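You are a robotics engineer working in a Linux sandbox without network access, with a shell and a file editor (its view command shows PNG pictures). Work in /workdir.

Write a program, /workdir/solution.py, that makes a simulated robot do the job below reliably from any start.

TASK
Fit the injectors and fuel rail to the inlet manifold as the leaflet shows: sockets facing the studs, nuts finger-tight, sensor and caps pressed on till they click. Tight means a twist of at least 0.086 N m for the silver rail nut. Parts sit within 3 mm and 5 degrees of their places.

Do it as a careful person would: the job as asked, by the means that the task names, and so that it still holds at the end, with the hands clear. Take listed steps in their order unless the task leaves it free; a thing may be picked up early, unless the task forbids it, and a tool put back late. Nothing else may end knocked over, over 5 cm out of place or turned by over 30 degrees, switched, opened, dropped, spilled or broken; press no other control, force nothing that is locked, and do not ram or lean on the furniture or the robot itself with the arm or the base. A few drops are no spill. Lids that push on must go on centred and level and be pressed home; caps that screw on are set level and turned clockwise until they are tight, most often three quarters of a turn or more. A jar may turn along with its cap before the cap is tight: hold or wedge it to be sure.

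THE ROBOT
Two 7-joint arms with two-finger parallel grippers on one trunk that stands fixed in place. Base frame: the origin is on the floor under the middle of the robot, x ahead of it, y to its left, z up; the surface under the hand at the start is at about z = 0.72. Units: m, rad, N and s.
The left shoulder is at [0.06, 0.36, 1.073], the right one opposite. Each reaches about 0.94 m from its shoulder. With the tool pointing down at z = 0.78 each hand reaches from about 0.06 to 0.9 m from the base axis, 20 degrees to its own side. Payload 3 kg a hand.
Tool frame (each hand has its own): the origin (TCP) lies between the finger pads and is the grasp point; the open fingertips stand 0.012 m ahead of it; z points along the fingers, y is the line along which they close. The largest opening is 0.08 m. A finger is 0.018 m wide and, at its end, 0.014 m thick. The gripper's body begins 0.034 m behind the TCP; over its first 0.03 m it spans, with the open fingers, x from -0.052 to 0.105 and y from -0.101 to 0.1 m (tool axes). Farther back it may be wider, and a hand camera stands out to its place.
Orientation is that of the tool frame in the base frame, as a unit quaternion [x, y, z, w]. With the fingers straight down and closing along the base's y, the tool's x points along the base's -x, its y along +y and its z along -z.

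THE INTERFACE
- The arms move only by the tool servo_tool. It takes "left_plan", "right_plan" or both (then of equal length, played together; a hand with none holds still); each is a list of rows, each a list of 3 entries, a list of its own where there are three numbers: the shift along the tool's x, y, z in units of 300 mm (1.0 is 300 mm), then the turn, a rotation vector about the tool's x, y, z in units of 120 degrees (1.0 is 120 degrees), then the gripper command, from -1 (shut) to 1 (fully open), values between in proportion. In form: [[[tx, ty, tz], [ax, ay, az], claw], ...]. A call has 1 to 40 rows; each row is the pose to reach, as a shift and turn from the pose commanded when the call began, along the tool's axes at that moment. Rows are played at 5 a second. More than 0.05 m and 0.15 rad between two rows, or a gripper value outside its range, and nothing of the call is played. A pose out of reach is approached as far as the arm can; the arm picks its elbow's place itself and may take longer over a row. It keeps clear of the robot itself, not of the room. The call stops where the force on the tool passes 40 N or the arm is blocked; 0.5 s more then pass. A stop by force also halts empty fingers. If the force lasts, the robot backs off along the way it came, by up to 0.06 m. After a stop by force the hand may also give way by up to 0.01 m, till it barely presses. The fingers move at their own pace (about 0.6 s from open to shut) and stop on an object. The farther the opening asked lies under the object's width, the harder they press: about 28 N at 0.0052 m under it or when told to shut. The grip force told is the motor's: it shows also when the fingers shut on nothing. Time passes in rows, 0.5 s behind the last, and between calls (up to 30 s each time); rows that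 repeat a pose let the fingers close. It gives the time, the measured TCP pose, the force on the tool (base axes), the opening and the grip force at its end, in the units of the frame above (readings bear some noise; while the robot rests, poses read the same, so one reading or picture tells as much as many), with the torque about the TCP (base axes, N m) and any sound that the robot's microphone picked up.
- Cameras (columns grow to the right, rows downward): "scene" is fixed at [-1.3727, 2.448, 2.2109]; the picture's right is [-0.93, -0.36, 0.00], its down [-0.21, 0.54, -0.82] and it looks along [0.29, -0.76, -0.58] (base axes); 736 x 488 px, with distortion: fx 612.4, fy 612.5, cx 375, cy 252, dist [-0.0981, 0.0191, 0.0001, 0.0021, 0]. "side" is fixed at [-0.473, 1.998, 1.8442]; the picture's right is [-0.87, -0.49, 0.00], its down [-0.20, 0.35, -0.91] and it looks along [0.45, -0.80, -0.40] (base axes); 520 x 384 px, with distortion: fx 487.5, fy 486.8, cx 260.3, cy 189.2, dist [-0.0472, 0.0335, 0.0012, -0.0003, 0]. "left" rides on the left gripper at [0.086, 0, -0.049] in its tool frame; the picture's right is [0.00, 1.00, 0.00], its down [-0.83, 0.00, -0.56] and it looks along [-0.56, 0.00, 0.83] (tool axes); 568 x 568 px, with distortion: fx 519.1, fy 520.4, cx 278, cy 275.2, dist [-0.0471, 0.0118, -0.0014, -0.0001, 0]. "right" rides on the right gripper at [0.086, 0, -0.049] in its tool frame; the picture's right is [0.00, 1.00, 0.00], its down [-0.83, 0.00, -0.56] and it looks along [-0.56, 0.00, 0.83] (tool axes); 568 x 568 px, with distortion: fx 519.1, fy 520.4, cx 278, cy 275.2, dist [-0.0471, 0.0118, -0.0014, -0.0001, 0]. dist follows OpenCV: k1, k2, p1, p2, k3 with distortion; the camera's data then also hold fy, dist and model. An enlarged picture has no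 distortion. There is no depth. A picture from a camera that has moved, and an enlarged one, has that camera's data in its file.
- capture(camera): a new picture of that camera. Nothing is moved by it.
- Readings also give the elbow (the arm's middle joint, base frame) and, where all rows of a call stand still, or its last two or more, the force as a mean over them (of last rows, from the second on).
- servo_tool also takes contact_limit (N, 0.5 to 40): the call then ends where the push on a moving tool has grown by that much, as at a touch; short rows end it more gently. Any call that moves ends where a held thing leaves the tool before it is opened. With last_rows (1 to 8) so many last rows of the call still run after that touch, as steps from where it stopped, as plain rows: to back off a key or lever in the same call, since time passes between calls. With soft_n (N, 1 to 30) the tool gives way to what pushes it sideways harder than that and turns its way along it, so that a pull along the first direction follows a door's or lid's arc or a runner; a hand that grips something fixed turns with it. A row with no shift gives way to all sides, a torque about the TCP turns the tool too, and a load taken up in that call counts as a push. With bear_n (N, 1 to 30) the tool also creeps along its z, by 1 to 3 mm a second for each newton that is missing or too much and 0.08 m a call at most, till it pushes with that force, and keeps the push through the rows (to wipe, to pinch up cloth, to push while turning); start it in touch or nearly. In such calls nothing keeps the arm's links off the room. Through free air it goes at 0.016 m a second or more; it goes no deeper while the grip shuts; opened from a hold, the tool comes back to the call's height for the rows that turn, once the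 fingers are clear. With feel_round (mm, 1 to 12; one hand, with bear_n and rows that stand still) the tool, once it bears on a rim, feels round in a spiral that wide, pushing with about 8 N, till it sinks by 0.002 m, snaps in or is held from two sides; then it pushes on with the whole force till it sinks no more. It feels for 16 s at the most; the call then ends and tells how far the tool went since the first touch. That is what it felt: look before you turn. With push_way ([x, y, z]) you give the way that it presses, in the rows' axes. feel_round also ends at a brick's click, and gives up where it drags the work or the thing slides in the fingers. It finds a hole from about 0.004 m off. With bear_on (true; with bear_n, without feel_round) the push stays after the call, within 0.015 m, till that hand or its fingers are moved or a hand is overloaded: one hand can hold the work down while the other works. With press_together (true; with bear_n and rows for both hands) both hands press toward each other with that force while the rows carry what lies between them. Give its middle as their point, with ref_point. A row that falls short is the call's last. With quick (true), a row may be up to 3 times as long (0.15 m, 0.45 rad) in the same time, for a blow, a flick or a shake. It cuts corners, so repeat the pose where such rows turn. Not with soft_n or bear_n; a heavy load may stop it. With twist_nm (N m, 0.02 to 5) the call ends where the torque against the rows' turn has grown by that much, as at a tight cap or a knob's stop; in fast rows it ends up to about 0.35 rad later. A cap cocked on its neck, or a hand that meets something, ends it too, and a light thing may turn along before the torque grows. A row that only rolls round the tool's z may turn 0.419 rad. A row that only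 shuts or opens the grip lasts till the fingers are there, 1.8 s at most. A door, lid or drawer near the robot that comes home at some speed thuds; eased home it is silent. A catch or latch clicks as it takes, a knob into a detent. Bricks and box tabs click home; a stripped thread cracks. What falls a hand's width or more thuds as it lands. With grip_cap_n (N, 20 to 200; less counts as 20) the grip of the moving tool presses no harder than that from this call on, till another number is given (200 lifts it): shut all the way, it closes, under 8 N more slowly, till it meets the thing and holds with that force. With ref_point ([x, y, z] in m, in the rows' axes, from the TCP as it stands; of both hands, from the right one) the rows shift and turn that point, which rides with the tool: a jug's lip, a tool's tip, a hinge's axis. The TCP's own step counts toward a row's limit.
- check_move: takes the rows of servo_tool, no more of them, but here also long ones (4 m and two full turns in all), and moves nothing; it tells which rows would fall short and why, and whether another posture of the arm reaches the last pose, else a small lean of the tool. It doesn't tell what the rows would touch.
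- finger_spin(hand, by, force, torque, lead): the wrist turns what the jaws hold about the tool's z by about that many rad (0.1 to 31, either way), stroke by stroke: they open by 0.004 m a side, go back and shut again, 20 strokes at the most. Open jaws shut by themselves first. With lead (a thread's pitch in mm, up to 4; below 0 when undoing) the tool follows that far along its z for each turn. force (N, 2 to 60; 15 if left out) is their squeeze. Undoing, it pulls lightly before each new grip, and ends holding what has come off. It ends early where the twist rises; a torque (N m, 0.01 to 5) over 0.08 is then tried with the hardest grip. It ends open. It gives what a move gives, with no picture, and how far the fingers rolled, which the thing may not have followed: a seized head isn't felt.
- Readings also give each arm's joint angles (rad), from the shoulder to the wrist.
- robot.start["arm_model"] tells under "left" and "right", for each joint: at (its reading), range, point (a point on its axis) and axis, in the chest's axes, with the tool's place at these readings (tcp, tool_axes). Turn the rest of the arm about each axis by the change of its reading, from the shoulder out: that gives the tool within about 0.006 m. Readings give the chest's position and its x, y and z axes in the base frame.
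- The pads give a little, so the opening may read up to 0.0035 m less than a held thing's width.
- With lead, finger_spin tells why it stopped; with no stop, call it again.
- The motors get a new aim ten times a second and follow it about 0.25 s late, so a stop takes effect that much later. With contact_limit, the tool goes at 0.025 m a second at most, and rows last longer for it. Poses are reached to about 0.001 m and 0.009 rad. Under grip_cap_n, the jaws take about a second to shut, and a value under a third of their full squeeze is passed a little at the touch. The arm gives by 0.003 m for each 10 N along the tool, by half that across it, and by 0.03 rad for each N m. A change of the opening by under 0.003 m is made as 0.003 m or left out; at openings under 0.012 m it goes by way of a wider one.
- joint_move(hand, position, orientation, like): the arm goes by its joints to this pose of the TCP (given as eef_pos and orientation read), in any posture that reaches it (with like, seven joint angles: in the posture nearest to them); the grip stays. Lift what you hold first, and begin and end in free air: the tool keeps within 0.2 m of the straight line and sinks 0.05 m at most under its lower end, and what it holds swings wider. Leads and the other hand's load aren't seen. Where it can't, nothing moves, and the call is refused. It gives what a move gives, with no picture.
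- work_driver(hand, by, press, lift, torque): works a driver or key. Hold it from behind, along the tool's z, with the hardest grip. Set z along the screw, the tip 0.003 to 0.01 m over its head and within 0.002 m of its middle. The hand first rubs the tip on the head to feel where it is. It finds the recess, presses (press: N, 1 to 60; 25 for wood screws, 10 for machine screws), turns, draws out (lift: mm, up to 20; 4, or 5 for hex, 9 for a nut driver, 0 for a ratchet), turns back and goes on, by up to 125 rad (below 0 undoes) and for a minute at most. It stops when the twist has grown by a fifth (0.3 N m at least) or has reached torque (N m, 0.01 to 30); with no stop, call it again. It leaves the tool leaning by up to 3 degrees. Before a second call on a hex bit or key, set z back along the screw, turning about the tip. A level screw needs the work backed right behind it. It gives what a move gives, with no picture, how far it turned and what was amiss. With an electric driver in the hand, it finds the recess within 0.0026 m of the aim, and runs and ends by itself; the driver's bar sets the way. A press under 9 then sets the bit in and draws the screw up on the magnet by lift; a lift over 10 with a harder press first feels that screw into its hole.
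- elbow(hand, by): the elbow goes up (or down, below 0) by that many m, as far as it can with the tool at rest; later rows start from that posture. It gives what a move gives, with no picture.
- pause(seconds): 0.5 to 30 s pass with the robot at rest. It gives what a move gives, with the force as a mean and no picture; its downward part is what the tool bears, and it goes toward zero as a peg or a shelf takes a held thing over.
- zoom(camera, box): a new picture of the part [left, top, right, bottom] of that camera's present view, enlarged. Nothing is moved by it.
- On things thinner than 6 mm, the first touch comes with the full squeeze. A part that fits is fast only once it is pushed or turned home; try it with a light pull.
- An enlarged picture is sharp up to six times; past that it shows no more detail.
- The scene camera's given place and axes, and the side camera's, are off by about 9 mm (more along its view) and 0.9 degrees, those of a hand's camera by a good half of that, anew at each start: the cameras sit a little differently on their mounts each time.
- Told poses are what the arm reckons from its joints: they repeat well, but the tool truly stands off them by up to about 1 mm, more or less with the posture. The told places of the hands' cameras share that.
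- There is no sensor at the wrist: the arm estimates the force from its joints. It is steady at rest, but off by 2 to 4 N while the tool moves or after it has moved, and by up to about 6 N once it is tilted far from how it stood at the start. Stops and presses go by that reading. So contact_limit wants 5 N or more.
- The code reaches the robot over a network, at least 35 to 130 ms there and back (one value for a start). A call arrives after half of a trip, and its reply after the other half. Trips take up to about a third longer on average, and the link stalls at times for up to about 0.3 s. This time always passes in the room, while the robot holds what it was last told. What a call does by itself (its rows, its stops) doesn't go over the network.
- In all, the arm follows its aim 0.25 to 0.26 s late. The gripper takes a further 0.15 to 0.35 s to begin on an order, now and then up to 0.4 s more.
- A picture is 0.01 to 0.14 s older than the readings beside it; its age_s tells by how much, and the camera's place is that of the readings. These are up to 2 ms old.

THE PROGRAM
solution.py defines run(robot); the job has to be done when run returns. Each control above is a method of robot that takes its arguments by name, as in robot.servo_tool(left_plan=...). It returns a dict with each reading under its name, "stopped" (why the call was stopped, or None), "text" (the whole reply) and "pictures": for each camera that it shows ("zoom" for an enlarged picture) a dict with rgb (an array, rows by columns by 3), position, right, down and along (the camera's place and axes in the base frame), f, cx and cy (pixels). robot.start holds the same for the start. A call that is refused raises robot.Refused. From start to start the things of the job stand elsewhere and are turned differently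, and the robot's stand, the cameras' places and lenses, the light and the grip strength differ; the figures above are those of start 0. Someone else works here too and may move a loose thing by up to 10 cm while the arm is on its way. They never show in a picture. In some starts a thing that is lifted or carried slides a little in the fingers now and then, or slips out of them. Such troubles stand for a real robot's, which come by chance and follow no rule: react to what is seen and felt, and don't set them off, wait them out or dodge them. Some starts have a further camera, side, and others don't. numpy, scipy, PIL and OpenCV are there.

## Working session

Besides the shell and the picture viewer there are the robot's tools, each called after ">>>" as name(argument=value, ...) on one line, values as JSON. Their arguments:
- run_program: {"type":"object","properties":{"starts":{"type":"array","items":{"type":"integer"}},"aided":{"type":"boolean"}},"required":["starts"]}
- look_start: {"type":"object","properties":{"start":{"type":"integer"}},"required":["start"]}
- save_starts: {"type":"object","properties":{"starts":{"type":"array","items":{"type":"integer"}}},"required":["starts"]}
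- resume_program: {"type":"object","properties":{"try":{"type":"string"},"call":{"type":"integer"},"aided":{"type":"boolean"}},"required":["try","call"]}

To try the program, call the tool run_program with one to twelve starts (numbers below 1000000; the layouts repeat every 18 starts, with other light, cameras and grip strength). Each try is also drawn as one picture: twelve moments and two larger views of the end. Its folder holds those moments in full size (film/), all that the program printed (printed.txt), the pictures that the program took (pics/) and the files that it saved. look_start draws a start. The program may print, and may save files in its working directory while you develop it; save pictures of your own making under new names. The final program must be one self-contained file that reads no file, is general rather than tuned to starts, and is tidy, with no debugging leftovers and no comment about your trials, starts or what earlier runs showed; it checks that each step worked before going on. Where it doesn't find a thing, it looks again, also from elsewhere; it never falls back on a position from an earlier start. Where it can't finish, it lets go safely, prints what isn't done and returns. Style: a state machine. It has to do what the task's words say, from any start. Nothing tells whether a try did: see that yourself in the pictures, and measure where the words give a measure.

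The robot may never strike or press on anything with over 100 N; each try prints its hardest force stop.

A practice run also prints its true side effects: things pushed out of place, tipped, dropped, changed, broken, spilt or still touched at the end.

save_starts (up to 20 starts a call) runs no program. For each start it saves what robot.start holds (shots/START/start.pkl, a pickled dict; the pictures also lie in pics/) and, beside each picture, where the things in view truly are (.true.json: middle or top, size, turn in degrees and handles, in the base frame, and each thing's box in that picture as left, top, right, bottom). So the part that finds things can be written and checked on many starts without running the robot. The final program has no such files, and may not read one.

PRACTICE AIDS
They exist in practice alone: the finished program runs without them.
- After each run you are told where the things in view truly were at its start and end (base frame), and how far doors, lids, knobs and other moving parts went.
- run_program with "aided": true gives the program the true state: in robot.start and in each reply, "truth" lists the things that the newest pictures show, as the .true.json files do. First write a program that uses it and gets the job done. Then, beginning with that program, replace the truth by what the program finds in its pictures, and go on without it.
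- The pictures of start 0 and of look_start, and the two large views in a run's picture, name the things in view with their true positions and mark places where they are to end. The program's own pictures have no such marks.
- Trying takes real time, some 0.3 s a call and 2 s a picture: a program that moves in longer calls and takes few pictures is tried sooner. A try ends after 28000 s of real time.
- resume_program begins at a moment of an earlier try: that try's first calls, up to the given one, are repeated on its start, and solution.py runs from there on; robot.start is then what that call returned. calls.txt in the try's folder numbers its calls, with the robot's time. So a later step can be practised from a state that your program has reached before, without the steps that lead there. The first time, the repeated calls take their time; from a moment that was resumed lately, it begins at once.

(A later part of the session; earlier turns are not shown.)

```bash
cd /workdir; cat src/e_motion.py
```

```text
# ---------------------------------------------------------------------------------------------
# Reach, room and moves
# ---------------------------------------------------------------------------------------------

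DOWN = pose(np.diag([-1.0, 1.0, -1.0]))
WIDE = 0.08
AMPLE = 0.018           # room enough for a fast move
QUARTERS = np.array([0.25, 0.5, 0.75])
LIFTS = [(0.03, 0), (0.08, 0), (0.14, 0), (0.2, 0), (0.2, 0.1), (0.32, 0.05)]       # up, and in toward the robot


class Trouble(Exception):
    """A step did not go as planned."""


class Chain:
    """The kinematics of one arm. Every method takes many postures or poses at once."""

    EASY = np.array([0, 0.2, 0, 1.9, 0, 1.2, 0])
    ELBOW_OUT = np.array([-1.1, 0.9, 1.2, 2.1, -1, 1.2, 0])

    def __init__(self, model, chest):
        self.zero = np.array(model['at'])
        self.low, self.high = np.array(model['range']).T
        self.points = apply(chest, model['point'])
        self.axes = unit(model['axis']) @ chest[:3, :3].T
        self.home = chest @ pose(Rotation.from_matrix(np.array(model['tool_axes']).T).as_matrix(), model['tcp'])

    def forward(self, q):
        """The tool's pose, the Jacobian and the joints' places."""
        R, p = np.tile(np.eye(3), (len(q), 1, 1)), np.zeros((len(q), 3))
        points, axes = [], []
        for point, axis, by in zip(self.points, self.axes, (q - self.zero).T[:, :, None, None]):
            points.append(R @ point + p)
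            axes.append(R @ axis)
            K = np.cross(np.eye(3), axis)
            R = R @ (np.eye(3) + np.sin(by) * K + (1 - np.cos(by)) * (K @ K))
            p = points[-1] - R @ point
        T = np.tile(np.eye(4), (len(q), 1, 1))
        T[:, :3, :3], T[:, :3, 3] = R @ self.home[:3, :3], R @ self.home[:3, 3] + p
        points, axes = np.stack(points, 1), np.stack(axes, 1)
        return T, np.concatenate([np.cross(axes, T[:, None, :3, 3] - points), axes], 2).transpose(0, 2, 1), points

    def strains(self, q):
        """For each joint, how ill at ease it is."""
        margin = np.minimum(q - self.low, self.high - q)
        cost = (np.maximum(0.5 - margin, 0) / 0.4) ** 2 + (0.03, 0.03, 0.06, 0.03, 0.06, 0.03, 0.03) * (q - self.EASY) ** 2
        cost[:, 3] += (np.maximum(0.95 - q[:, 3], 0) / 0.4) ** 2
        cost[:, 5] += (np.maximum(0.6 - q[:, 5], 0) / 0.6) ** 2 + (np.maximum(q[:, 5] - 2.2, 0) / 0.4) ** 2
        return cost

    def strain(self, q):
        return self.strains(q).sum(1)

    def pursue(self, q, goals, steps, ease=0.0):
        """Move the joints as little as will reach the goals; give the postures and which have arrived."""
        for k in range(steps + 1):
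            T, J, _ = self.forward(q)
            miss = np.hstack([goals[:, :3, 3] - T[:, :3, 3], rotation_vector(goals[:, :3, :3] @ T[:, :3, :3].transpose(0, 2, 1))])
            if k == steps:
                return q, (norm(miss[:, :3]) < 2 * MM) & (norm(miss[:, 3:]) < 0.01)
            relief = -(self.strains(q + 1e-3) - self.strains(q - 1e-3)) / 2e-3 * ease if ease and k < steps - 3 else 0 * q
            relief = relief / np.maximum(norm(relief) / 0.25, 1)[:, None]
            pull = np.linalg.solve(J @ J.transpose(0, 2, 1) + 2e-4 * np.eye(6), miss[..., None] - J @ relief[..., None])
            by = (J.transpose(0, 2, 1) @ pull)[..., 0] + relief
            q = np.clip(q + by / np.maximum(np.abs(by).max(1, keepdims=True) / 0.5, 1), self.low + 0.06, self.high - 0.06)
            q[:, 3] = np.clip(q[:, 3], 0.52, 2.86)

    def solve(self, goals):
        """The easiest postures for tool poses, and their strain; it is infinite out of reach."""
        best, least = np.tile(self.EASY, (len(goals), 1)), np.full(len(goals), np.inf)
        wrist = goals[:, :3, 3] - 0.2 * goals[:, :3, 2] - self.points[0]
        for start, toll in ((self.EASY, 0), (self.ELBOW_OUT, 0.6)):
            todo = np.flatnonzero((least > 0.5 + toll) & (norm(wrist) < 0.82))
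            if not len(todo):
                break
            q = np.tile(start, (len(todo), 1))
            q[:, 0] += np.arctan2(wrist[todo, 1], wrist[todo, 0]) * np.sign(self.axes[0, 2])
            T, J, _ = self.forward(q)
            roll = (rotation_vector(goals[todo, :3, :3] @ T[:, :3, :3].transpose(0, 2, 1)) * J[:, 3:, 6]).sum(1)
            middle = (self.low[6] + self.high[6]) / 2
            q[:, 6] = (roll - middle + math.pi) % (2 * math.pi) + middle - math.pi
            q, arrived = self.pursue(q, goals[todo], 18, ease=0.6)
            strain = np.where(arrived, self.strain(q) + toll, np.inf)
            better = strain < least[todo]
            best[todo[better]], least[todo[better]] = q[better], strain[better]
        return best, least

    def follow(self, q, path):
        """The postures along a path of poses, or None if the arm can't follow it smoothly."""
        postures = [q[None]]
        for T in path:
            q, arrived = self.pursue(postures[-1], T[None], 3)
            if not arrived[0] or np.abs(q - postures[-1]).max() > 0.8:
                return None
            postures.append(q)
        return np.vstack(postures)


class Field:
    """The distance to a shape, looked up in a grid."""

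    def __init__(self, shape, step, limit):
        self.step, self.low = step, shape.corners.min(0) - limit - step
        axes = [np.arange(low, high, step) for low, high in zip(self.low, shape.corners.max(0) + limit + 2 * step)]
        grid = np.stack(np.meshgrid(*axes, indexing='ij'), -1)
        self.values = distance(shape.solids, grid.reshape(-1, 3), limit).reshape(grid.shape[:3]).astype(np.float32)

    def least(self, poses, points):
        """For each pose of the shape, its distance to the nearest of the points."""
        result, top = [], np.array(self.values.shape) - 1
        for some in np.array_split(poses, len(poses) // 100 + 1):
            local = (points[None] - some[:, None, :3, 3]).astype(np.float32) @ some[:, :3, :3].astype(np.float32)
            index = np.clip((local - self.low) / self.step + 0.5, 0, top).astype(np.intp)
            result.append(self.values[index[..., 0], index[..., 1], index[..., 2]].min(1))
        return np.concatenate(result)


HAND_FIELD = Field(HAND, 2 * MM, 0.03)
HAND_POINTS = np.vstack([HAND.corners[(HAND.corners[:, 2] > -0.11) | (np.abs(HAND.corners[:, :2]).max(1) > 0.03)],
                         np.array([(x, y, z) for x, z in ((16, -34), (-16, -34), (20, -38), (-20, -38)) for y in range(-80, 81, 10)]) * MM])
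FINGER_POINTS = FINGER.skin[(FINGER.skin[:, 1] > 12 * MM) | (FINGER.skin[:, 2] > 5 * MM) | (np.abs(FINGER.skin[:, 0]) > 8 * MM)][::2]
FINGER_POINTS = np.vstack([FINGER_POINTS, FINGER.corners])


def finger_points(opening):
    """Points on both fingers in the tool frame, for one opening or for each of many."""
    left = FINGER_POINTS + np.multiply.outer(opening, EY / 2)[..., None, :]
    return np.concatenate([left, left * (-1, -1, 1)], -2)


def spread_out(poses, points):
    return points @ poses[:, :3, :3].transpose(0, 2, 1) + poses[:, None, :3, 3]


class Room:
    """How much room the hand has among the things on the bench; the leaflet counts as closer than it is."""

    def __init__(self, bench, without=None):
        self.height, self.solids = bench.height, bench.solids(without)
        things = [(shape, bench.manifold) for shape in (MANIFOLD, RACK, BLOCK) if bench.manifold is not None]
        things += [(part.kind.shape, part.pose) for part in bench.parts if part is not without]
        if bench.leaflet is not None:
            things.append((LEAFLET, bench.leaflet @ shift(-8 * MM)))
            self.solids = self.solids + LEAFLET.placed(things[-1][1])
        points = np.vstack([apply(T, shape.skin) for shape, T in things] + [np.zeros((1, 3))])
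        self.points = points[np.unique((points / (5 * MM)).round(), axis=0, return_index=True)[1]]

    def around(self, poses, points, floor=1):
        """The room round points that ride with each pose; the room over the bench top counts floor times."""
        at = spread_out(poses, points)
        room = distance(self.solids, at.reshape(-1, 3)).reshape(at.shape[:2])
        return np.minimum(room, (at[..., 2] - self.height) * floor).min(1)

    def fingers(self, tools, opening, floor=1):
        return self.around(tools, finger_points(opening), floor)

    def body(self, tools):
        corners = spread_out(tools, HAND.corners)
        low, high = corners.min((0, 1)) - 0.03, corners.max((0, 1)) + 0.03
        near = self.points[((self.points > low) & (self.points < high)).all(1)]
        room = self.around(tools, HAND_POINTS)
        return np.minimum(room, HAND_FIELD.least(tools, near)) if len(near) else room

    def hand(self, tools, opening, load=None):
        """The room round the whole hand and the points that it carries."""
        room = np.minimum(self.fingers(tools, opening), self.body(tools))
        return room if load is None else np.minimum(room, self.around(tools, load))

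    def links(self, joints):
        """The room round the wrist and the forearm, given the joints' places."""
        at = joints[:, None, 5] + np.array([0, 0.25, 0.5])[:, None] * (joints[:, None, 3] - joints[:, None, 5])
        room = np.minimum(distance(self.solids, at.reshape(-1, 3), 0.12).reshape(at.shape[:2]), at[..., 2] - self.height)
        return room.min(1) - 0.085


def divided(way, step=0.04, arc=0.13):
    """Evenly spaced poses along a way, without its first."""
    path = []
    for A, B in zip(way, way[1:]):
        length, swept = gap(A, B)
        count = max(1, math.ceil(length / step), math.ceil(swept / arc))
        path += [between(A, B, (k + 1) / count) for k in range(count)]
    return path


def evenly(way):
    """Poses along a way, about one row of the arm apart."""
    fine = [way[0]] + divided(way, 0.005, 0.016)
    gone = np.cumsum([0] + [max(length / 0.04, swept / 0.125) for length, swept in map(gap, fine, fine[1:])])
    marks = np.linspace(0, gone[-1], math.ceil(gone[-1] + 1e-6) + 1)[1:]
    return [fine[min(k, len(fine) - 1)] for k in np.searchsorted(gone, marks)]


def bowed(A, B, turning, bow):
    """A way between two poses that is turned as given at its quarters, and whose middle lies off the line by a vector."""
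    return [A, *(pose(R, A[:3, 3] + share * (B[:3, 3] - A[:3, 3]) + math.sin(math.pi * share) * bow)
                 for R, share in zip(turning, QUARTERS)), B]


def at_height(T, z):
    return moved(T, max(z - T[2, 3], 0) * EZ)


class Arm:
    """One arm with its gripper and camera."""

    def __init__(self, link, name):
        self.link, self.name = link, name
        start = link.robot.start
        self.chain = Chain(link.model[name], pose(np.array(start['chest axes']).T, start['chest position']))
        self.side = np.sign(self.chain.points[0, 1])
        self.aim = self.opening
        self.camera = None

    @property
    def tool(self):
        reading = self.link.reading
        return pose(Rotation.from_quat(reading[self.name + '_orientation']).as_matrix(), reading[self.name + '_eef_pos'])

    @property
    def joints(self):
        return np.array(self.link.reading[self.name + '_joint angles'])

    @property
    def opening(self):
        return self.link.reading[self.name + '_gripper_width']

    @property
    def force(self):
        return np.array(self.link.reading[self.name + '_wrist_force'])

    def play(self, path, opening=None, **options):
        """Take the tool through poses that lie close together; give why it stopped, if it did."""
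        self.aim = self.aim if opening is None else opening
        for first in range(0, len(path), 40):
            steps = [inverse(self.tool) @ T for T in path[first:first + 40]]
            rows = [[(T[:3, 3] / 0.3).tolist(), (rotation_vector(T) / (120 * DEG)).tolist(),
                     float(np.clip(2 * self.aim / WIDE - 1, -1, 1))] for T in steps]
            if stopped := self.link.call('servo_tool', **{self.name + '_plan': rows}, **options)['stopped']:
                return stopped
        return None

    def go(self, *way, opening=None, step=0.04, rest=0, **options):
        path = divided([self.tool, *way], step)
        return self.play(path + path[-1:] * rest, opening, **options)

    def creep(self, T, limit=8, step=5 * MM):
        """Go slowly toward a pose till something is touched; give how much of the way is left."""
        self.go(T, step=step, contact_limit=limit)
        return gap(self.tool, T)[0]

    def push(self, force, **options):
        """Bear straight down."""
        self.play([self.tool] * 6, bear_n=force, push_way=(-self.tool[2, :3]).tolist(), **options)

    def grip(self, opening, **options):
        return self.play([self.tool], opening, **options)

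    def look(self, point=None, radius=None):
        """A picture of all that the camera sees, or of what lies within a radius of a point."""
        size = self.link.picture_size
        box = [0, 0, size, size]
        if point is not None:
            x, y, z = apply(inverse(self.tool @ self.camera.mount), point)
            half = np.clip(self.link.focus * radius / z, size / 12, size / 2)
            u, v = np.clip(size / 2 + self.link.focus * np.array([x, y]) / z, half, size - half)
            box = [float(edge) for edge in (u - half, v - half, u + half, v + half)]
        picture = self.link.call('zoom', camera=self.name, box=box)['pictures']['zoom']
        told = pose(Rotation.from_matrix(np.column_stack([picture[k] for k in ('right', 'down', 'along')])).as_matrix(),
                    picture['position'])
        if self.camera is None:
            self.told_mount = inverse(self.tool) @ told
            self.camera = Camera(self.told_mount)
        return View(picture, self.camera, pose(told @ inverse(self.told_mount), self.tool[:3, 3]), self.opening)

    def berth(self, path, room, load, opening):
        """The least room that the hand, and the points it carries, have along a path, but for its tight ends."""
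        tools = np.array(divided([self.tool, *path], 0.012, 0.08))
        clear = room.hand(tools, opening, load)
        leaving = 0.25 * norm(tools[:, :3, 3] - self.tool[:3, 3]) + min(clear[0], 4 * MM)
        arriving = 0.25 * norm(tools[:, :3, 3] - tools[-1, :3, 3]) + np.clip(clear[-1], 1 * MM, 4 * MM)
        return clear[clear < np.minimum(leaving, arriving) - 2 * MM].min(initial=AMPLE)

    def turning(self, goal, posture):
        """How the tool is turned after one, two and three quarters of the way to a pose."""
        if gap(self.tool, goal)[1] < 1.2:
            return [between(self.tool, goal, share) for share in QUARTERS]
        return self.chain.forward(self.joints + QUARTERS[:, None] * (posture - self.joints))[0]

    def ways(self, goal, posture, bench):
        """Paths to a pose, from low and direct ones to high ones that keep near the robot."""
        start, turning = self.tool, self.turning(goal, posture)
        for rise, pull, level, back in [(0, 0, False, 0)] + [(*lift, level, back) for back in (0, 0.06)
                                                             for lift in LIFTS for level in (False, True)]:
            first, last = start @ shift(z=-back), goal @ shift(z=-back)
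            top = max(first[2, 3], last[2, 3], bench.height + rise + 0.08)
            A, B = (at_height(T, top if level else min(T[2, 3] + rise, top)) for T in (first, last))
            yield evenly([start, first, *bowed(A, B, turning, -pull * EX), last, goal])

    def low_ways(self, goal, posture, bench, room, load, opening):
        """Straight and bowed paths to a pose that keep a load just clear of the things below."""
        start, turning = self.tool, self.turning(goal, posture)
        ladder = min(start[2, 3], goal[2, 3]) + np.arange(0, 0.25, 0.02)
        aside = np.cross(EZ, goal[:3, 3] - start[:3, 3])
        for bow in (0, 0.2, -0.2, 0.4, -0.4, 0.65, -0.65):
            tools = np.array([start, *divided(bowed(start, goal, turning, bow * aside), 0.025)])
            rungs = np.repeat(tools, len(ladder), 0)
            rungs[:, 2, 3] = np.tile(ladder, len(tools))
            tight = room.hand(rungs, opening, load).reshape(len(tools), -1) < 1.4 * AMPLE
            least = np.where(tight, ladder + 0.02, ladder[0]).max(1)
            least[[0, -1]] = np.maximum(least[[0, -1]], (start[2, 3], goal[2, 3]))
            apart = np.abs(np.subtract.outer(*[np.arange(len(tools))] * 2))
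            tools[:, 2, 3] = (least - 0.025 * np.maximum(apart - 1, 0)).max(1)
            yield evenly([start, *tools, goal])

    def best_way(self, goal, posture, bench, room, load, opening):
        """The path to a pose that has most room and leaves the arm most at ease, with its cost."""
        options, paths = [], self.ways(goal, posture, bench)
        if load is not None:
            paths = sorted([*paths, *self.low_ways(goal, posture, bench, room, load, opening)],
                           key=lambda path: bench.hazard(np.array(path)[:, :3, 3]).sum())
        for path in paths:
            berth = self.berth(path, room, load, opening)
            postures = self.chain.follow(self.joints, path) if berth > 3 * MM else None
            if postures is not None and room.links(self.chain.forward(postures)[2]).min() > 0:
                strain = self.chain.strain(postures[-1:])[0]
                options.append((strain + 3 * (1 - berth / AMPLE) ** 2, strain, berth, path))
                if sum(option[2] == AMPLE for option in options) > 3 * (strain > self.chain.strain(posture[None])[0] + 0.5):
                    break
        return min(options, key=lambda option: option[0], default=(np.inf, np.inf, 0, None))[1:]

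    def travel(self, goal, bench, part=None, opening=None):
        """Go to a pose through free air, holding a part or not."""
        room = Room(bench, part)
        load = None if part is None else apply(inverse(self.tool) @ part.pose, part.kind.shape.skin[::3])
        width = max(self.opening, opening or 0)
        (posture,), (strain,) = self.chain.solve(goal[None])
        if not np.isfinite(strain):
            raise Trouble('a pose is out of reach')
        for leeway in (0.8, np.inf):
            reached, berth, path = self.best_way(goal, posture, bench, room, load, width)
            if reached - strain < leeway:
                path = path if berth > 8 * MM else divided([self.tool, *path], 0.02, 0.07)
                if stopped := self.play(path + path[-1:], opening):
                    raise Trouble(stopped)
                if gap(self.tool, goal)[0] < 0.012 and gap(self.tool, goal)[1] < 0.05:
                    return
            if leeway < np.inf:
                self.change_posture(goal, posture, bench, room, load)
        raise Trouble('there is no free way')

    def change_posture(self, goal, posture, bench, room, load):
        """Rise, and go by the joints to a place above a pose, in the posture that suits it."""
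        def aloft(T):
            return pose(T, (np.clip(T[0, 3], 0.42, 0.62), T[1, 3], max(T[2, 3], bench.height + 0.28)))
        ups = [[self.tool @ shift(z=-back), at_height(self.tool @ shift(z=-back), bench.height + 0.2), aloft(self.tool)]
               for back in (0, 0.04, 0.1)]
        up = next((way for way in ups if self.berth(way, room, load, self.opening) > 4 * MM), None)
        if up is None:
            return
        if stopped := self.go(*up):
            raise Trouble(stopped)
        way, like = divided([goal, aloft(goal)]), posture[None]
        for T in way:
            like, _ = self.chain.pursue(like, T[None], 3)
        likes = np.vstack([like, self.chain.solve(aloft(goal)[None])[0]])
        downs = [self.chain.follow(q, [*way[::-1], goal]) for q in likes]
        like = likes[np.argmin([np.inf if down is None else self.chain.strain(down).max() for down in downs])]
        if not self.take_posture(like):
            postures = np.linspace(self.joints, like, 13)
            tools, _, joints = self.chain.forward(postures)
            if (room.links(joints).min() > 0.02 and tools[:, 2, 3].min() > bench.height + 0.18
                    and self.berth(list(tools[1:]), room, load, self.opening) == AMPLE):
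                all(self.take_posture(q) for q in postures[3::3])

    def take_posture(self, q):
        """Go to a posture by the joints; give whether the robot has found a way."""
        T = self.chain.forward(q[None])[0][0]
        try:
            reply = self.link.call('joint_move', hand=self.name, position=T[:3, 3].tolist(), like=q.tolist(),
                                   orientation=Rotation.from_matrix(T[:3, :3]).as_quat().tolist())
        except Trouble:
            return False
        if reply['stopped']:
            raise Trouble(reply['stopped'])
        return True

    def viewpoint(self, point, distances, slant, heading, bench):
        """The tool pose from which to see a point, as near to a wished slant and heading as is easy."""
        options = list(itertools.product(distances, slant + np.array([0, -15, 15, 30]) * DEG, heading + np.arange(-5, 7) * 20 * DEG))
        tools = np.array([shift(*point) @ turn(h * EZ) @ turn(-s * EY) @ pose(np.column_stack([EY, EX, -EZ])) @ shift(z=-d)
                          @ inverse(self.camera.mount) for d, s, h in options])
        postures, cost = self.chain.solve(tools)
        room = Room(bench)
        clear = np.minimum(room.hand(tools, WIDE), room.links(self.chain.forward(postures)[2]))
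        cost += [4 * abs(d - distances[0]) + 2.5 * abs(s - slant) + 1.5 * abs(h - heading) for d, s, h in options]
        cost[clear < 0.025] = np.inf
        for k in np.argsort(cost)[:np.isfinite(cost).sum()]:
            eye = (tools[k] @ self.camera.mount)[:3, 3]
            if not hidden(room.solids, eye, (point + unit(eye - point) * 0.03)[None])[0]:
                return tools[k]
        return None


class Link:
    """The robot, with the newest of its readings."""

    def __init__(self, robot):
        self.robot, self.reading = robot, dict(robot.start)
        self.model = robot.start['arm_model']
        picture = robot.start['pictures']['left']
        self.picture_size, self.focus = min(picture['rgb'].shape[:2]), picture['f']
        self.clicks = 0

    def call(self, control, **arguments):
        try:
            reply = getattr(self.robot, control)(**arguments)
        except self.robot.Refused as refusal:
            raise Trouble(f'{control} was refused: {refusal}') from None
        self.reading.update(reply)
        self.clicks += any(sound in str(reply.get('heard')) for sound in ('snap', 'click'))
        return reply
```

```bash
cd /workdir; cat src/f_plan.py
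```

```text
# ---------------------------------------------------------------------------------------------
# Grips, and the route of a part to its seat
# ---------------------------------------------------------------------------------------------

@dataclass(eq=False)
class Seat:
    """A place in the manifold's frame where a part goes straight down by some way till it is home (mm)."""
    kind: Kind
    spot: tuple
    height: float
    way: float
    final: bool = True
    part: Part = None
    effort: int = 0         # how many states have been spent on it
    redone: bool = False

    def home(self, bench):
        return bench.manifold @ shift(*np.array([*self.spot, self.height]) * MM)

    def targets(self, bench):
        """The poses that the part may have in it."""
        return self.home(bench) @ spins(12 if not self.final else ROUND if self.kind.symmetry > 1 else 1)

    def covers(self, other):
        """Whether a part in it sits on one in another seat."""
        return (self.kind, other.kind) in ((RAIL, INJECTOR), (RAIL, SPACER), (NUT, RAIL)) or (
            (self.kind, other.kind) == (INJECTOR, SEAL) and self.spot == other.spot)

    @property
    def shape(self):
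        return MANIFOLD if self.final else RACK if self.kind is INJECTOR else BLOCK

    @property
    def sunk(self):
        """How much of the part ends up inside a hole."""
        return self.way * MM if self.kind in (SEAL, INJECTOR, SENSOR) else 0.0


def leaflet_seats():
    return ([Seat(SEAL, spot, 56.5, 4) for spot in BOSSES] + [Seat(INJECTOR, spot, 44.5, 24) for spot in BOSSES]
            + [Seat(SPACER, spot, 109, 46) for spot in STUDS] + [Seat(RAIL, (0, 0), 115, 16)]
            + [Seat(NUT, spot, 143, 12) for spot in STUDS]
            + [Seat(RED_CAP, VALVE, 143, 12), Seat(YELLOW_CAP, NIPPLE, 72, 12), Seat(SENSOR, PORT, 67.5, 13)])


HOLDERS = [Seat(INJECTOR, spot, 6, 24, False) for spot in RACK_HOLES] + [Seat(SENSOR, BLOCK_HOLE, 7, 13, False)]

# Where the pads may bear (mm): across a width, between two heights on the z of a frame in the part.
Hold = namedtuple('Hold', 'width low high levels azimuths breadth toll frame', defaults=[(0,), (0,), 0, np.eye(4)])
ACROSS = [middle + by for middle in (90, 270) for by in (-45, -30, -20, -12, -6, 0, 6, 12, 20, 30, 45)] + [0, 180]
HOLDS = {
    SEAL: [Hold(19, 0.5, 11.5, (6, 9, 11.5, 14.5, 16))],
    SPACER: [Hold(17, 0.5, 29.5, (10, 17, 23, 28))],
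    NUT: [Hold(13, 2, 11, (6.5, 9, 12, 14), breadth=(-3, 3))],
    RED_CAP: [Hold(15, 0.5, 16.5, (8, 11, 14, 17, 20))],
    YELLOW_CAP: [Hold(15, 0.5, 16.5, (8, 11, 14, 17, 20))],
    INJECTOR: [Hold(17, 24, 66.5, (28, 33, 38), ACROSS), Hold(17, 24, 66.5, (56, 62), (0, 180)),
               Hold(30.5, 51, 61.5, (56, 59), (90, 270), frame=shift(-6.75 * MM)),
               Hold(9.1, 2, 24, (13,), ACROSS, toll=2), Hold(11.4, 67, 78, (77,), ACROSS, toll=2),
               Hold(11.8, 9, 21, (17, 20, 23), (90, 270), (-5, 0, 5), 1, shift(z=56.2 * MM) @ turn(-90 * DEG * EY))],
    SENSOR: [Hold(21.8, 15, 27, (21, 24, 27, 30), (0, 180), (-6, 0, 6)),
             Hold(37.9, 17.5, 26.5, (22, 25, 28), (90, 270), (-5, 0, 5), frame=shift(-7 * MM))],
    RAIL: [Hold(18.8, 13, 26, (21, 24), (90, 270), (-8, 0, 8), abs(y) / 40, shift(y=y * MM)) for y in (0, -12, 12)]
          + [Hold(21, 0.5, 10, (2, 4), (0, 180), toll=4)]
          + [Hold(20, 20, 50, (38, 44), (0, 180), toll=4, frame=shift(0, y * MM, 26 * MM) @ turn(-90 * DEG * EY)) for _, y in STUDS],
}
TILTS = np.array([0, 12, 24, 36, 48, 63, 70, 80, 90, 105, 120, 135, 155, 180]) * DEG
BACK_OFF = 0.06
ROLL = 0.56             # how steeply the line that the fingers close along may slope
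Grips = namedtuple('Grips', 'tools widths costs depths')
Hop = namedtuple('Hop', 'arm part grip width opening pick lift target seat cost rough', defaults=[False])


@cache
def grips_of(kind):
    """The ways to hold a part: the tool's pose in its frame, the width, the cost and the fingers' lowest point."""
    found = []
    for width, low, high, levels, azimuths, breadth, toll, frame in HOLDS[kind]:
        lines = np.array([(u, 0, z) for u in breadth for z in np.arange(low, high, 0.25)]) * MM
        for tilt, level, bite in itertools.product([*TILTS, *-TILTS[1:-1]], levels, (9, 6.5, 4.5, 3, *[0] * (len(breadth) > 2))):
            T = shift(z=level * MM) @ turn(tilt * EY) @ DOWN @ shift(z=(bite - 12) * MM)
            u, _, z = apply(inverse(T), lines).T / MM
            inside = np.minimum(9 - np.abs(u), 8.5 - np.abs(z - 3.5))
            length = 0.25 * (inside > 0.8).sum() / len(breadth)
            if length > 2.5 and inside.max() > 2.2 and (bite == 9 or abs(math.sin(tilt)) > 0.7):
                cost = (4.5 / length) ** 2 + (2.6 / inside.max()) ** 2 + 0.25 * abs(math.sin(tilt)) + toll
                found += [(frame @ turn(azimuth * DEG * EZ) @ T, width * MM, cost) for azimuth in azimuths]
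    tools, widths, costs = map(np.array, zip(*found))
    free = HAND_FIELD.least(tools, kind.shape.skin) > 3.5 * MM
    for back in (0, 12 * MM, 24 * MM):
        points = spread_out(tools @ shift(z=-back), finger_points(widths + 5 * MM))
        free &= distance(kind.shape.solids, points.reshape(-1, 3)).reshape(len(tools), -1).min(1) > (0.3 if kind is NUT else 1.8) * MM
    return Grips(tools[free], widths[free], costs[free], spread_out(tools[free], FINGER.corners)[..., 2].min(1))


def pinches(tools, points):
    """What it costs to close the pads on a body's points from some tool poses; the poses centred on it; its widths."""
    x, y, z = np.moveaxis((points[None] - tools[:, None, :3, 3]).astype(np.float32) @ tools[:, :3, :3].astype(np.float32), -1, 0)
    inside = np.minimum(9 * MM - np.abs(x), 8.5 * MM - np.abs(z - 3.5 * MM))

    def bounds(where):
        return np.where(where, y, -1).max(1), np.where(where, y, 1).min(1)
    (high, low), (high_in, low_in) = bounds(inside > 0), bounds(inside > 3 * MM)
    most, least = bounds((np.abs(x) < 11 * MM) & (z < 13 * MM))
    touches = [(inside > 0) & (np.abs(y - side[:, None]) < 0.6 * MM) for side in (high, low)]
    a, b = (np.stack([(x * touch).sum(1), (z * touch).sum(1)], 1) / (touch.sum(1)[:, None] + 1e-9) for touch in touches)
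    width = np.maximum(high - low, 1 * MM)
    cost = ((high - low - high_in + low_in) / (1.2 * MM)) ** 2 + (norm(a - b) / width / 0.4) ** 2
    cost += ((most - least - width) / (2 * MM)) ** 2 + norm(tools[:, :3, 3] - points.mean(0)) / 0.05
    cost[(high_in - low_in < 6 * MM) | (most - least > 0.06)] = np.inf
    return cost, risen(tools, tools[:, :3, 1] * (most + least)[:, None] / 2), most - least


def likenesses(kind, T):
    """The poses in which a part looks as it does in T."""
    poses = T @ spins(kind.symmetry)
    if kind.reversible:
        poses = np.vstack([poses, poses @ shift(z=2 * kind.shape.middle[2]) @ turn(math.pi * EX)])
    return poses


def risen(poses, by):
    poses = poses.copy()
    poses[:, :3, 3] += by
    return poses


def tightness(room, least, snug):
    """What it costs to have only so much room."""
    return np.where(room > least, (snug / np.maximum(room, 1e-6)) ** 2, np.inf)


def add_costs(cost, *tests):
    """Add to the costs what each test says of those that are still finite."""
    for test in tests:
        if len(left := np.flatnonzero(np.isfinite(cost))):
            cost[left] += test(left)
    return cost


class Planner:
    """Finds the next hop of a part: to its seat if a grip allows, else to a holder or a free spot first."""

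    def __init__(self, bench, arms, part, shunned=()):
        self.bench, self.arms, self.part, self.kind = bench, arms, part, part.kind
        self.room, self.grips = Room(bench, part), grips_of(part.kind)
        self.shunned, self.exits = shunned, {}

    def upright(self, poses):
        """For each pose of the part and each grip, whether the hand comes from above and clears the bench."""
        rows = np.einsum('pj,gjk->pgk', poses[:, 2], self.grips.tools)
        possible = (np.abs(rows[..., 1]) < ROLL) & (rows[..., 2] < -0.15)
        low = np.minimum((rows[possible, :3] @ HAND.corners.T).min(1) - 3 * MM, (rows[possible, :3] @ FINGER.corners.T).min(1))
        possible[possible] = low + rows[possible, 3] > self.bench.height + 0.5 * MM
        return possible

    def blocked(self, tools, openings, way):
        """Infinite where the hand can't move by a way, else zero."""
        cost = np.zeros(len(tools))
        for share in (0.3, 1.0):
            there = risen(tools, share * way)
            add_costs(cost, lambda k: np.where(self.room.body(there[k]) > 2 * MM, 0, np.inf),
                      lambda k: np.where(self.room.fingers(there[k], openings[k], floor=2) > 1.2 * MM, 0, np.inf))
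        return cost

    def narrowness(self, tools, openings):
        """The cost of the hand's standing in poses, and of backing out of them."""
        return add_costs(np.zeros(len(tools)), lambda k: tightness(self.room.body(tools[k]), 2 * MM, 5.5 * MM),
                         lambda k: tightness(self.room.fingers(tools[k], openings[k], floor=2), 1.2 * MM, 2 * MM),
                         lambda k: self.blocked(tools[k], openings[k], -tools[k, :3, 2] * BACK_OFF))

    def fits(self, arm, tool, width):
        """Whether the hand can stand in a pose at all."""
        tools = tool[None]
        return self.room.hand(tools, width)[0] > 0 and np.isfinite(self.effort(arm, tools)[0])

    def effort(self, arm, tools):
        """What it costs an arm to stand in poses and to back out of them."""
        postures, strain = arm.chain.solve(tools)
        backed, arrived = arm.chain.pursue(postures, tools @ shift(z=-BACK_OFF), 3)
        across = np.maximum(-arm.side * tools[:, 1, 3] - 0.15, 0)
        clear = self.room.links(arm.chain.forward(postures)[2]) > 0
        return np.where(arrived & clear, strain + 8 * across + 3 * np.maximum(backed[:, 3] - 2.6, 0), np.inf)

    def shyness(self, tools):
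        """A cost for each time that a pose much like one of these has failed."""
        return sum(2.5 * (norm(tools[:, :3, 3] - failed[:3, 3]) < 12 * MM) * (np.einsum('nij,ij->n', tools[:, :3, :3], failed[:3, :3]) > 2.9)
                   for failed in self.shunned)

    def ways_out(self, T):
        """The ways to draw the part out from among the things round it, steepest first."""
        if T.tobytes() not in self.exits:
            ways = [EZ] + [apply(spin @ turn(slant * DEG * EY), EZ) for slant in (20, 38, 55) for spin in spins(8)]
            free = (way for way in ways if self.room.around(risen(np.array([T] * 4), np.outer((8, 16, 26, 40), way) * MM),
                                                            self.kind.shape.skin).min() > -1.5 * MM)
            first = next(free, EZ)
            self.exits[T.tobytes()] = [0.04 * way for way in (first, *itertools.islice(free, 0 if first is EZ else 3))]
        return self.exits[T.tobytes()]

    def picks(self, T, tools, widths, standing):
        """The costs of taking the part with some tool poses, with the openings to come with and the ways to lift it."""
        openings = widths + 5 * MM
        cost = self.narrowness(tools, openings) + 3 * np.abs(tools[:, 2, 1]) + 1.5
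        least = self.room.fingers(tools, openings, floor=9)
        for margin, relief in ((8 * MM, 1.0), (14 * MM, 0.5)):
            wider = (self.room.fingers(tools, widths + margin, floor=9) > np.minimum(least - 0.1 * MM, margin / 3)) & (openings > widths + margin / 2)
            openings, cost = np.where(wider, widths + margin, openings), cost - relief * wider
        lifts, stuck = np.zeros((len(tools), 3)), np.isfinite(cost)
        for way in [0.04 * EZ] if standing else self.ways_out(T):
            free = np.isfinite(add_costs(np.where(stuck, 0, np.inf), lambda k: self.blocked(tools[k], widths[k], way)))
            lifts[free], cost[free], stuck = way, cost[free] + 2 * (1 - unit(way)[2]), stuck & ~free
        lifts[stuck] = -tools[stuck, :3, 2] * 0.05
        cost[stuck] += np.inf if standing else 1.0
        return cost + self.shyness(tools), openings, lifts

    def placings(self, arm, tools, widths, seat, cost):
        """The costs of bringing the part down and letting go of it with some tool poses, added to those given."""
        return add_costs(cost + self.shyness(tools), lambda k: self.effort(arm, tools[k]),
                         lambda k: self.narrowness(tools[k], widths[k] + 6 * MM),
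                         lambda k: self.blocked(tools[k], widths[k], EZ * ((seat.way if seat else 0) + 25) * MM))

    def hops(self, T, standing, targets, seat, bound):
        """The best hops from a pose to some others that cost less than a bound, cheapest first."""
        grips, poses, best = self.grips, likenesses(self.kind, T), {}
        can_pick, can_place = self.upright(poses), self.upright(targets)
        static = grips.costs + np.where(can_pick.any(0) & can_place.any(0), 0, np.inf)
        if seat:
            static[grips.depths < seat.sunk + 1.2 * MM] = np.inf
        if seat and seat.final:
            static += (5 if self.kind is not NUT else 1e4) * (1 + grips.tools[:, 2, 2])
        order = np.argsort(static)[:(static < bound).sum()]
        size = max(4, 400 // max(len(poses), len(targets)))
        for chunk in (order[first:first + size] for first in range(0, len(order), size)):
            if static[chunk[0]] + 0.8 > min([bound] + [hop.cost for hop in best.values()]):
                break
            p, g = np.nonzero(can_pick[:, chunk])
            taking = poses[p] @ grips.tools[chunk[g]]
            base, openings, lifts = self.picks(T, taking, grips.widths[chunk[g]], standing)
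            for arm in self.arms:
                turning = norm(rotation_vector(inverse(arm.tool) @ taking))
                cost = add_costs(base + static[chunk[g]] + 0.15 * turning, lambda k: self.effort(arm, taking[k]))
                taken = {g[k]: k for k in np.argsort(cost)[:(cost < bound).sum()][::-1]}
                t, h = np.nonzero(can_place[:, chunk] & np.isin(np.arange(len(chunk)), list(taken)))
                placing, widths = targets[t] @ grips.tools[chunk[h]], grips.widths[chunk[h]]
                total = self.placings(arm, placing, widths, seat, np.array([cost[taken[k]] for k in h]))
                for k in np.flatnonzero(total < bound):
                    j = taken[h[k]]
                    hop = Hop(arm, self.part, grips.tools[chunk[h[k]]], widths[k], openings[j], taking[j], lifts[j], targets[t[k]],
                              seat, total[k] + np.dot((1.5, 0.1), gap(taking[j], placing[k])))
                    best[t[k]] = min(hop, best.get(t[k], hop), key=lambda hop: hop.cost)
        found = []
        for arm in dict.fromkeys(hop.arm for hop in best.values()):
            hops = [hop for hop in best.values() if hop.arm is arm]
            postures, _ = arm.chain.solve(np.array([tool for hop in hops for tool in (hop.pick, hop.target @ hop.grip)]))
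            found += [hop._replace(cost=hop.cost + 0.1 * swept ** 2) for hop, swept in zip(hops, norm(postures[::2] - postures[1::2]))]
        return sorted(found, key=lambda hop: hop.cost)

    def free_spots(self):
        """Places on the bench with room all round: one near the part, and one that both arms reach."""
        spots = np.array([(x, y, self.bench.height) for x in np.arange(0.42, 0.7, 0.03) for y in np.arange(-0.36, 0.55, 0.03)])
        room = distance(self.room.solids, spots + 0.01 * EZ, 0.3) - self.kind.shape.radius
        cost = 20 * np.maximum(0.07 - room, 0) + 3 * np.abs(spots[:, 0] - 0.54) + 2 * self.bench.hazard(spots + 0.12 * EZ)
        cost += 100 * (room < 0.015)
        near, middle = (spots[np.argmin(cost + 2 * away)] for away in (norm(spots - self.part.point), np.abs(spots[:, 1])))
        return [near, middle] if norm(near - middle) > 0.05 else [near]

    def stops(self, T, standing, spots):
        """Where the part may be put down on its way: sets of poses, each with its holder or None."""
        for holder in HOLDERS if not standing else ():
            above = risen(holder.home(self.bench)[None], 0.035 * EZ)
            if holder.kind is self.kind and self.room.around(above, self.kind.shape.skin)[0] > 4 * MM:
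                yield holder.targets(self.bench), holder
        rests = sorted(self.kind.rests[:self.kind.steady], key=lambda rest: -rest[2, :3] @ T[2, :3])
        for rest, spot in itertools.product(rests, self.free_spots()) if spots else ():
            yield shift(*spot) @ spins(8) @ rest, None

    def route(self, T, seat, standing=False, spots=1, bound=40):
        """The first hop of a cheap route from a pose to a seat, with the cost of the whole route; or None."""
        found = self.hops(T, standing, seat.targets(self.bench), seat, bound)[:1]
        usual = 5.0 if self.kind in (INJECTOR, SENSOR) else 1.0
        for targets, holder in self.stops(T, standing, spots):
            ahead = 2.5 if holder else 4.0 + usual
            least = min([bound] + [hop.cost for hop in found])
            if least < ahead + (4.0 if holder else 3.0):
                continue
            for hop in self.hops(T, standing, targets, holder, least - ahead)[:3 if holder else 6]:
                toll = 1.5 if holder else 3.0
                if rest := self.route(hop.target, seat, bool(holder), 0 if holder else spots - 1, least - hop.cost - toll):
                    found.append(hop._replace(cost=hop.cost + rest.cost + toll))
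                    least = found[-1].cost
                    if rest.cost + toll < ahead + 2:
                        break
        return min(found, key=lambda hop: hop.cost, default=None)

    def onward(self, hop, seat):
        """For a part that is already held: the hop to a seat, if one is given and will do, or to a stop; or None."""
        options = [(seat.targets(self.bench), seat, 0)] if seat and not hop.rough else []
        options += [(targets, holder, 5 if holder else 8) for targets, holder in self.stops(self.part.pose, hop.rough, 1)]
        as_held = resting(self.kind.shape, pose(self.part.pose), self.kind.key)
        options += [(shift(*spot) @ spins(12) @ as_held, None, 12) for spot in self.free_spots()]
        found = []
        for targets, where, toll in options:
            tools = targets @ hop.grip
            possible = (np.abs(tools[:, 2, 1]) < ROLL) & (tools[:, 2, 2] < (-0.99 if where and self.kind is NUT else -0.1))
            cost = toll + 0.15 * norm(rotation_vector(inverse(hop.arm.tool) @ tools))
            cost = self.placings(hop.arm, tools, np.full(len(tools), hop.width), where, np.where(possible, cost, np.inf))
            found += [hop._replace(target=T, seat=where, cost=c) for T, c in zip(targets, cost) if np.isfinite(c)]
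        return min(found, key=lambda hop: hop.cost, default=None)

    def pinch_costs(self, tools, points):
        """The costs of pinches that need not be neat, which fall steadily toward poses that have room."""
        def shortage(room, wanted):
            return (np.maximum(wanted - room, 0) / (1.5 * MM)) ** 2
        cost, tools, widths = map(np.concatenate, zip(*(pinches(some, points) for some in np.array_split(tools, len(tools) // 200 + 1))))
        add_costs(cost, lambda k: shortage(self.room.fingers(tools[k], widths[k] + 5 * MM, floor=1.5), 3.5 * MM),
                  lambda k: shortage(np.minimum(self.room.body(tools[k]), HAND_FIELD.least(tools[k], points[::8])), 6 * MM),
                  lambda k: shortage(self.room.body(tools[k] @ shift(z=-0.02)), 5 * MM) + self.shyness(tools[k]))
        near = np.flatnonzero(cost < 20)
        cost[cost >= 20] += 20
        if len(near):
            cost[near] += np.minimum.reduce([self.effort(arm, tools[near]) for arm in self.arms] + [np.full(len(near), 20)])
        return cost, tools, widths

    def extraction(self, start=None):
        """A hop to a free spot, with any pinch that there is room for, near a given one or anywhere; or None."""
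        T, random = self.part.pose, np.random.default_rng(len(self.shunned))
        points = apply(T, self.kind.shape.surface(1.5 * MM, 2.5 * MM))
        if start is None:
            tools = DOWN @ spins(360)[random.integers(360, size=12000)]
            tools = jittered(risen(tools, random.choice(points, len(tools)) + 3 * MM * EZ), 3 * MM, (0.25, 0.45, 0), random)
        else:
            tools = jittered(np.array([start] * 300), 1 * MM, 0.03, random)
        cost, tools, widths = self.pinch_costs(tools, points)
        cost, tools, widths = (values[np.argsort(cost)[:40]] for values in (cost, tools, widths))
        for scale in np.geomspace(1 if start is None else 0.4, 0.15, 14):
            tries = self.pinch_costs(jittered(np.repeat(tools, 15, 0), 1.5 * MM * scale, 0.08 * scale, random), points)
            best = tries[0].reshape(-1, 15).argmin(1) + 15 * np.arange(len(tools))
            better = tries[0][best] < cost
            cost[better], tools[better], widths[better] = (values[best][better] for values in tries)
        extra, openings, lifts = self.picks(T, tools, widths, False)
        cost += extra
        for k in np.argsort(cost)[:(cost < 30).sum()]:
            arm = min(self.arms, key=lambda arm: self.effort(arm, tools[k:k + 1])[0])
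            hop = Hop(arm, self.part, inverse(T) @ tools[k], widths[k], openings[k], tools[k], lifts[k], None, None, 0, True)
            if np.isfinite(self.effort(arm, tools[k:k + 1])[0]) and (hop := self.onward(hop, None)):
                return hop._replace(cost=cost[k])
        return None
```

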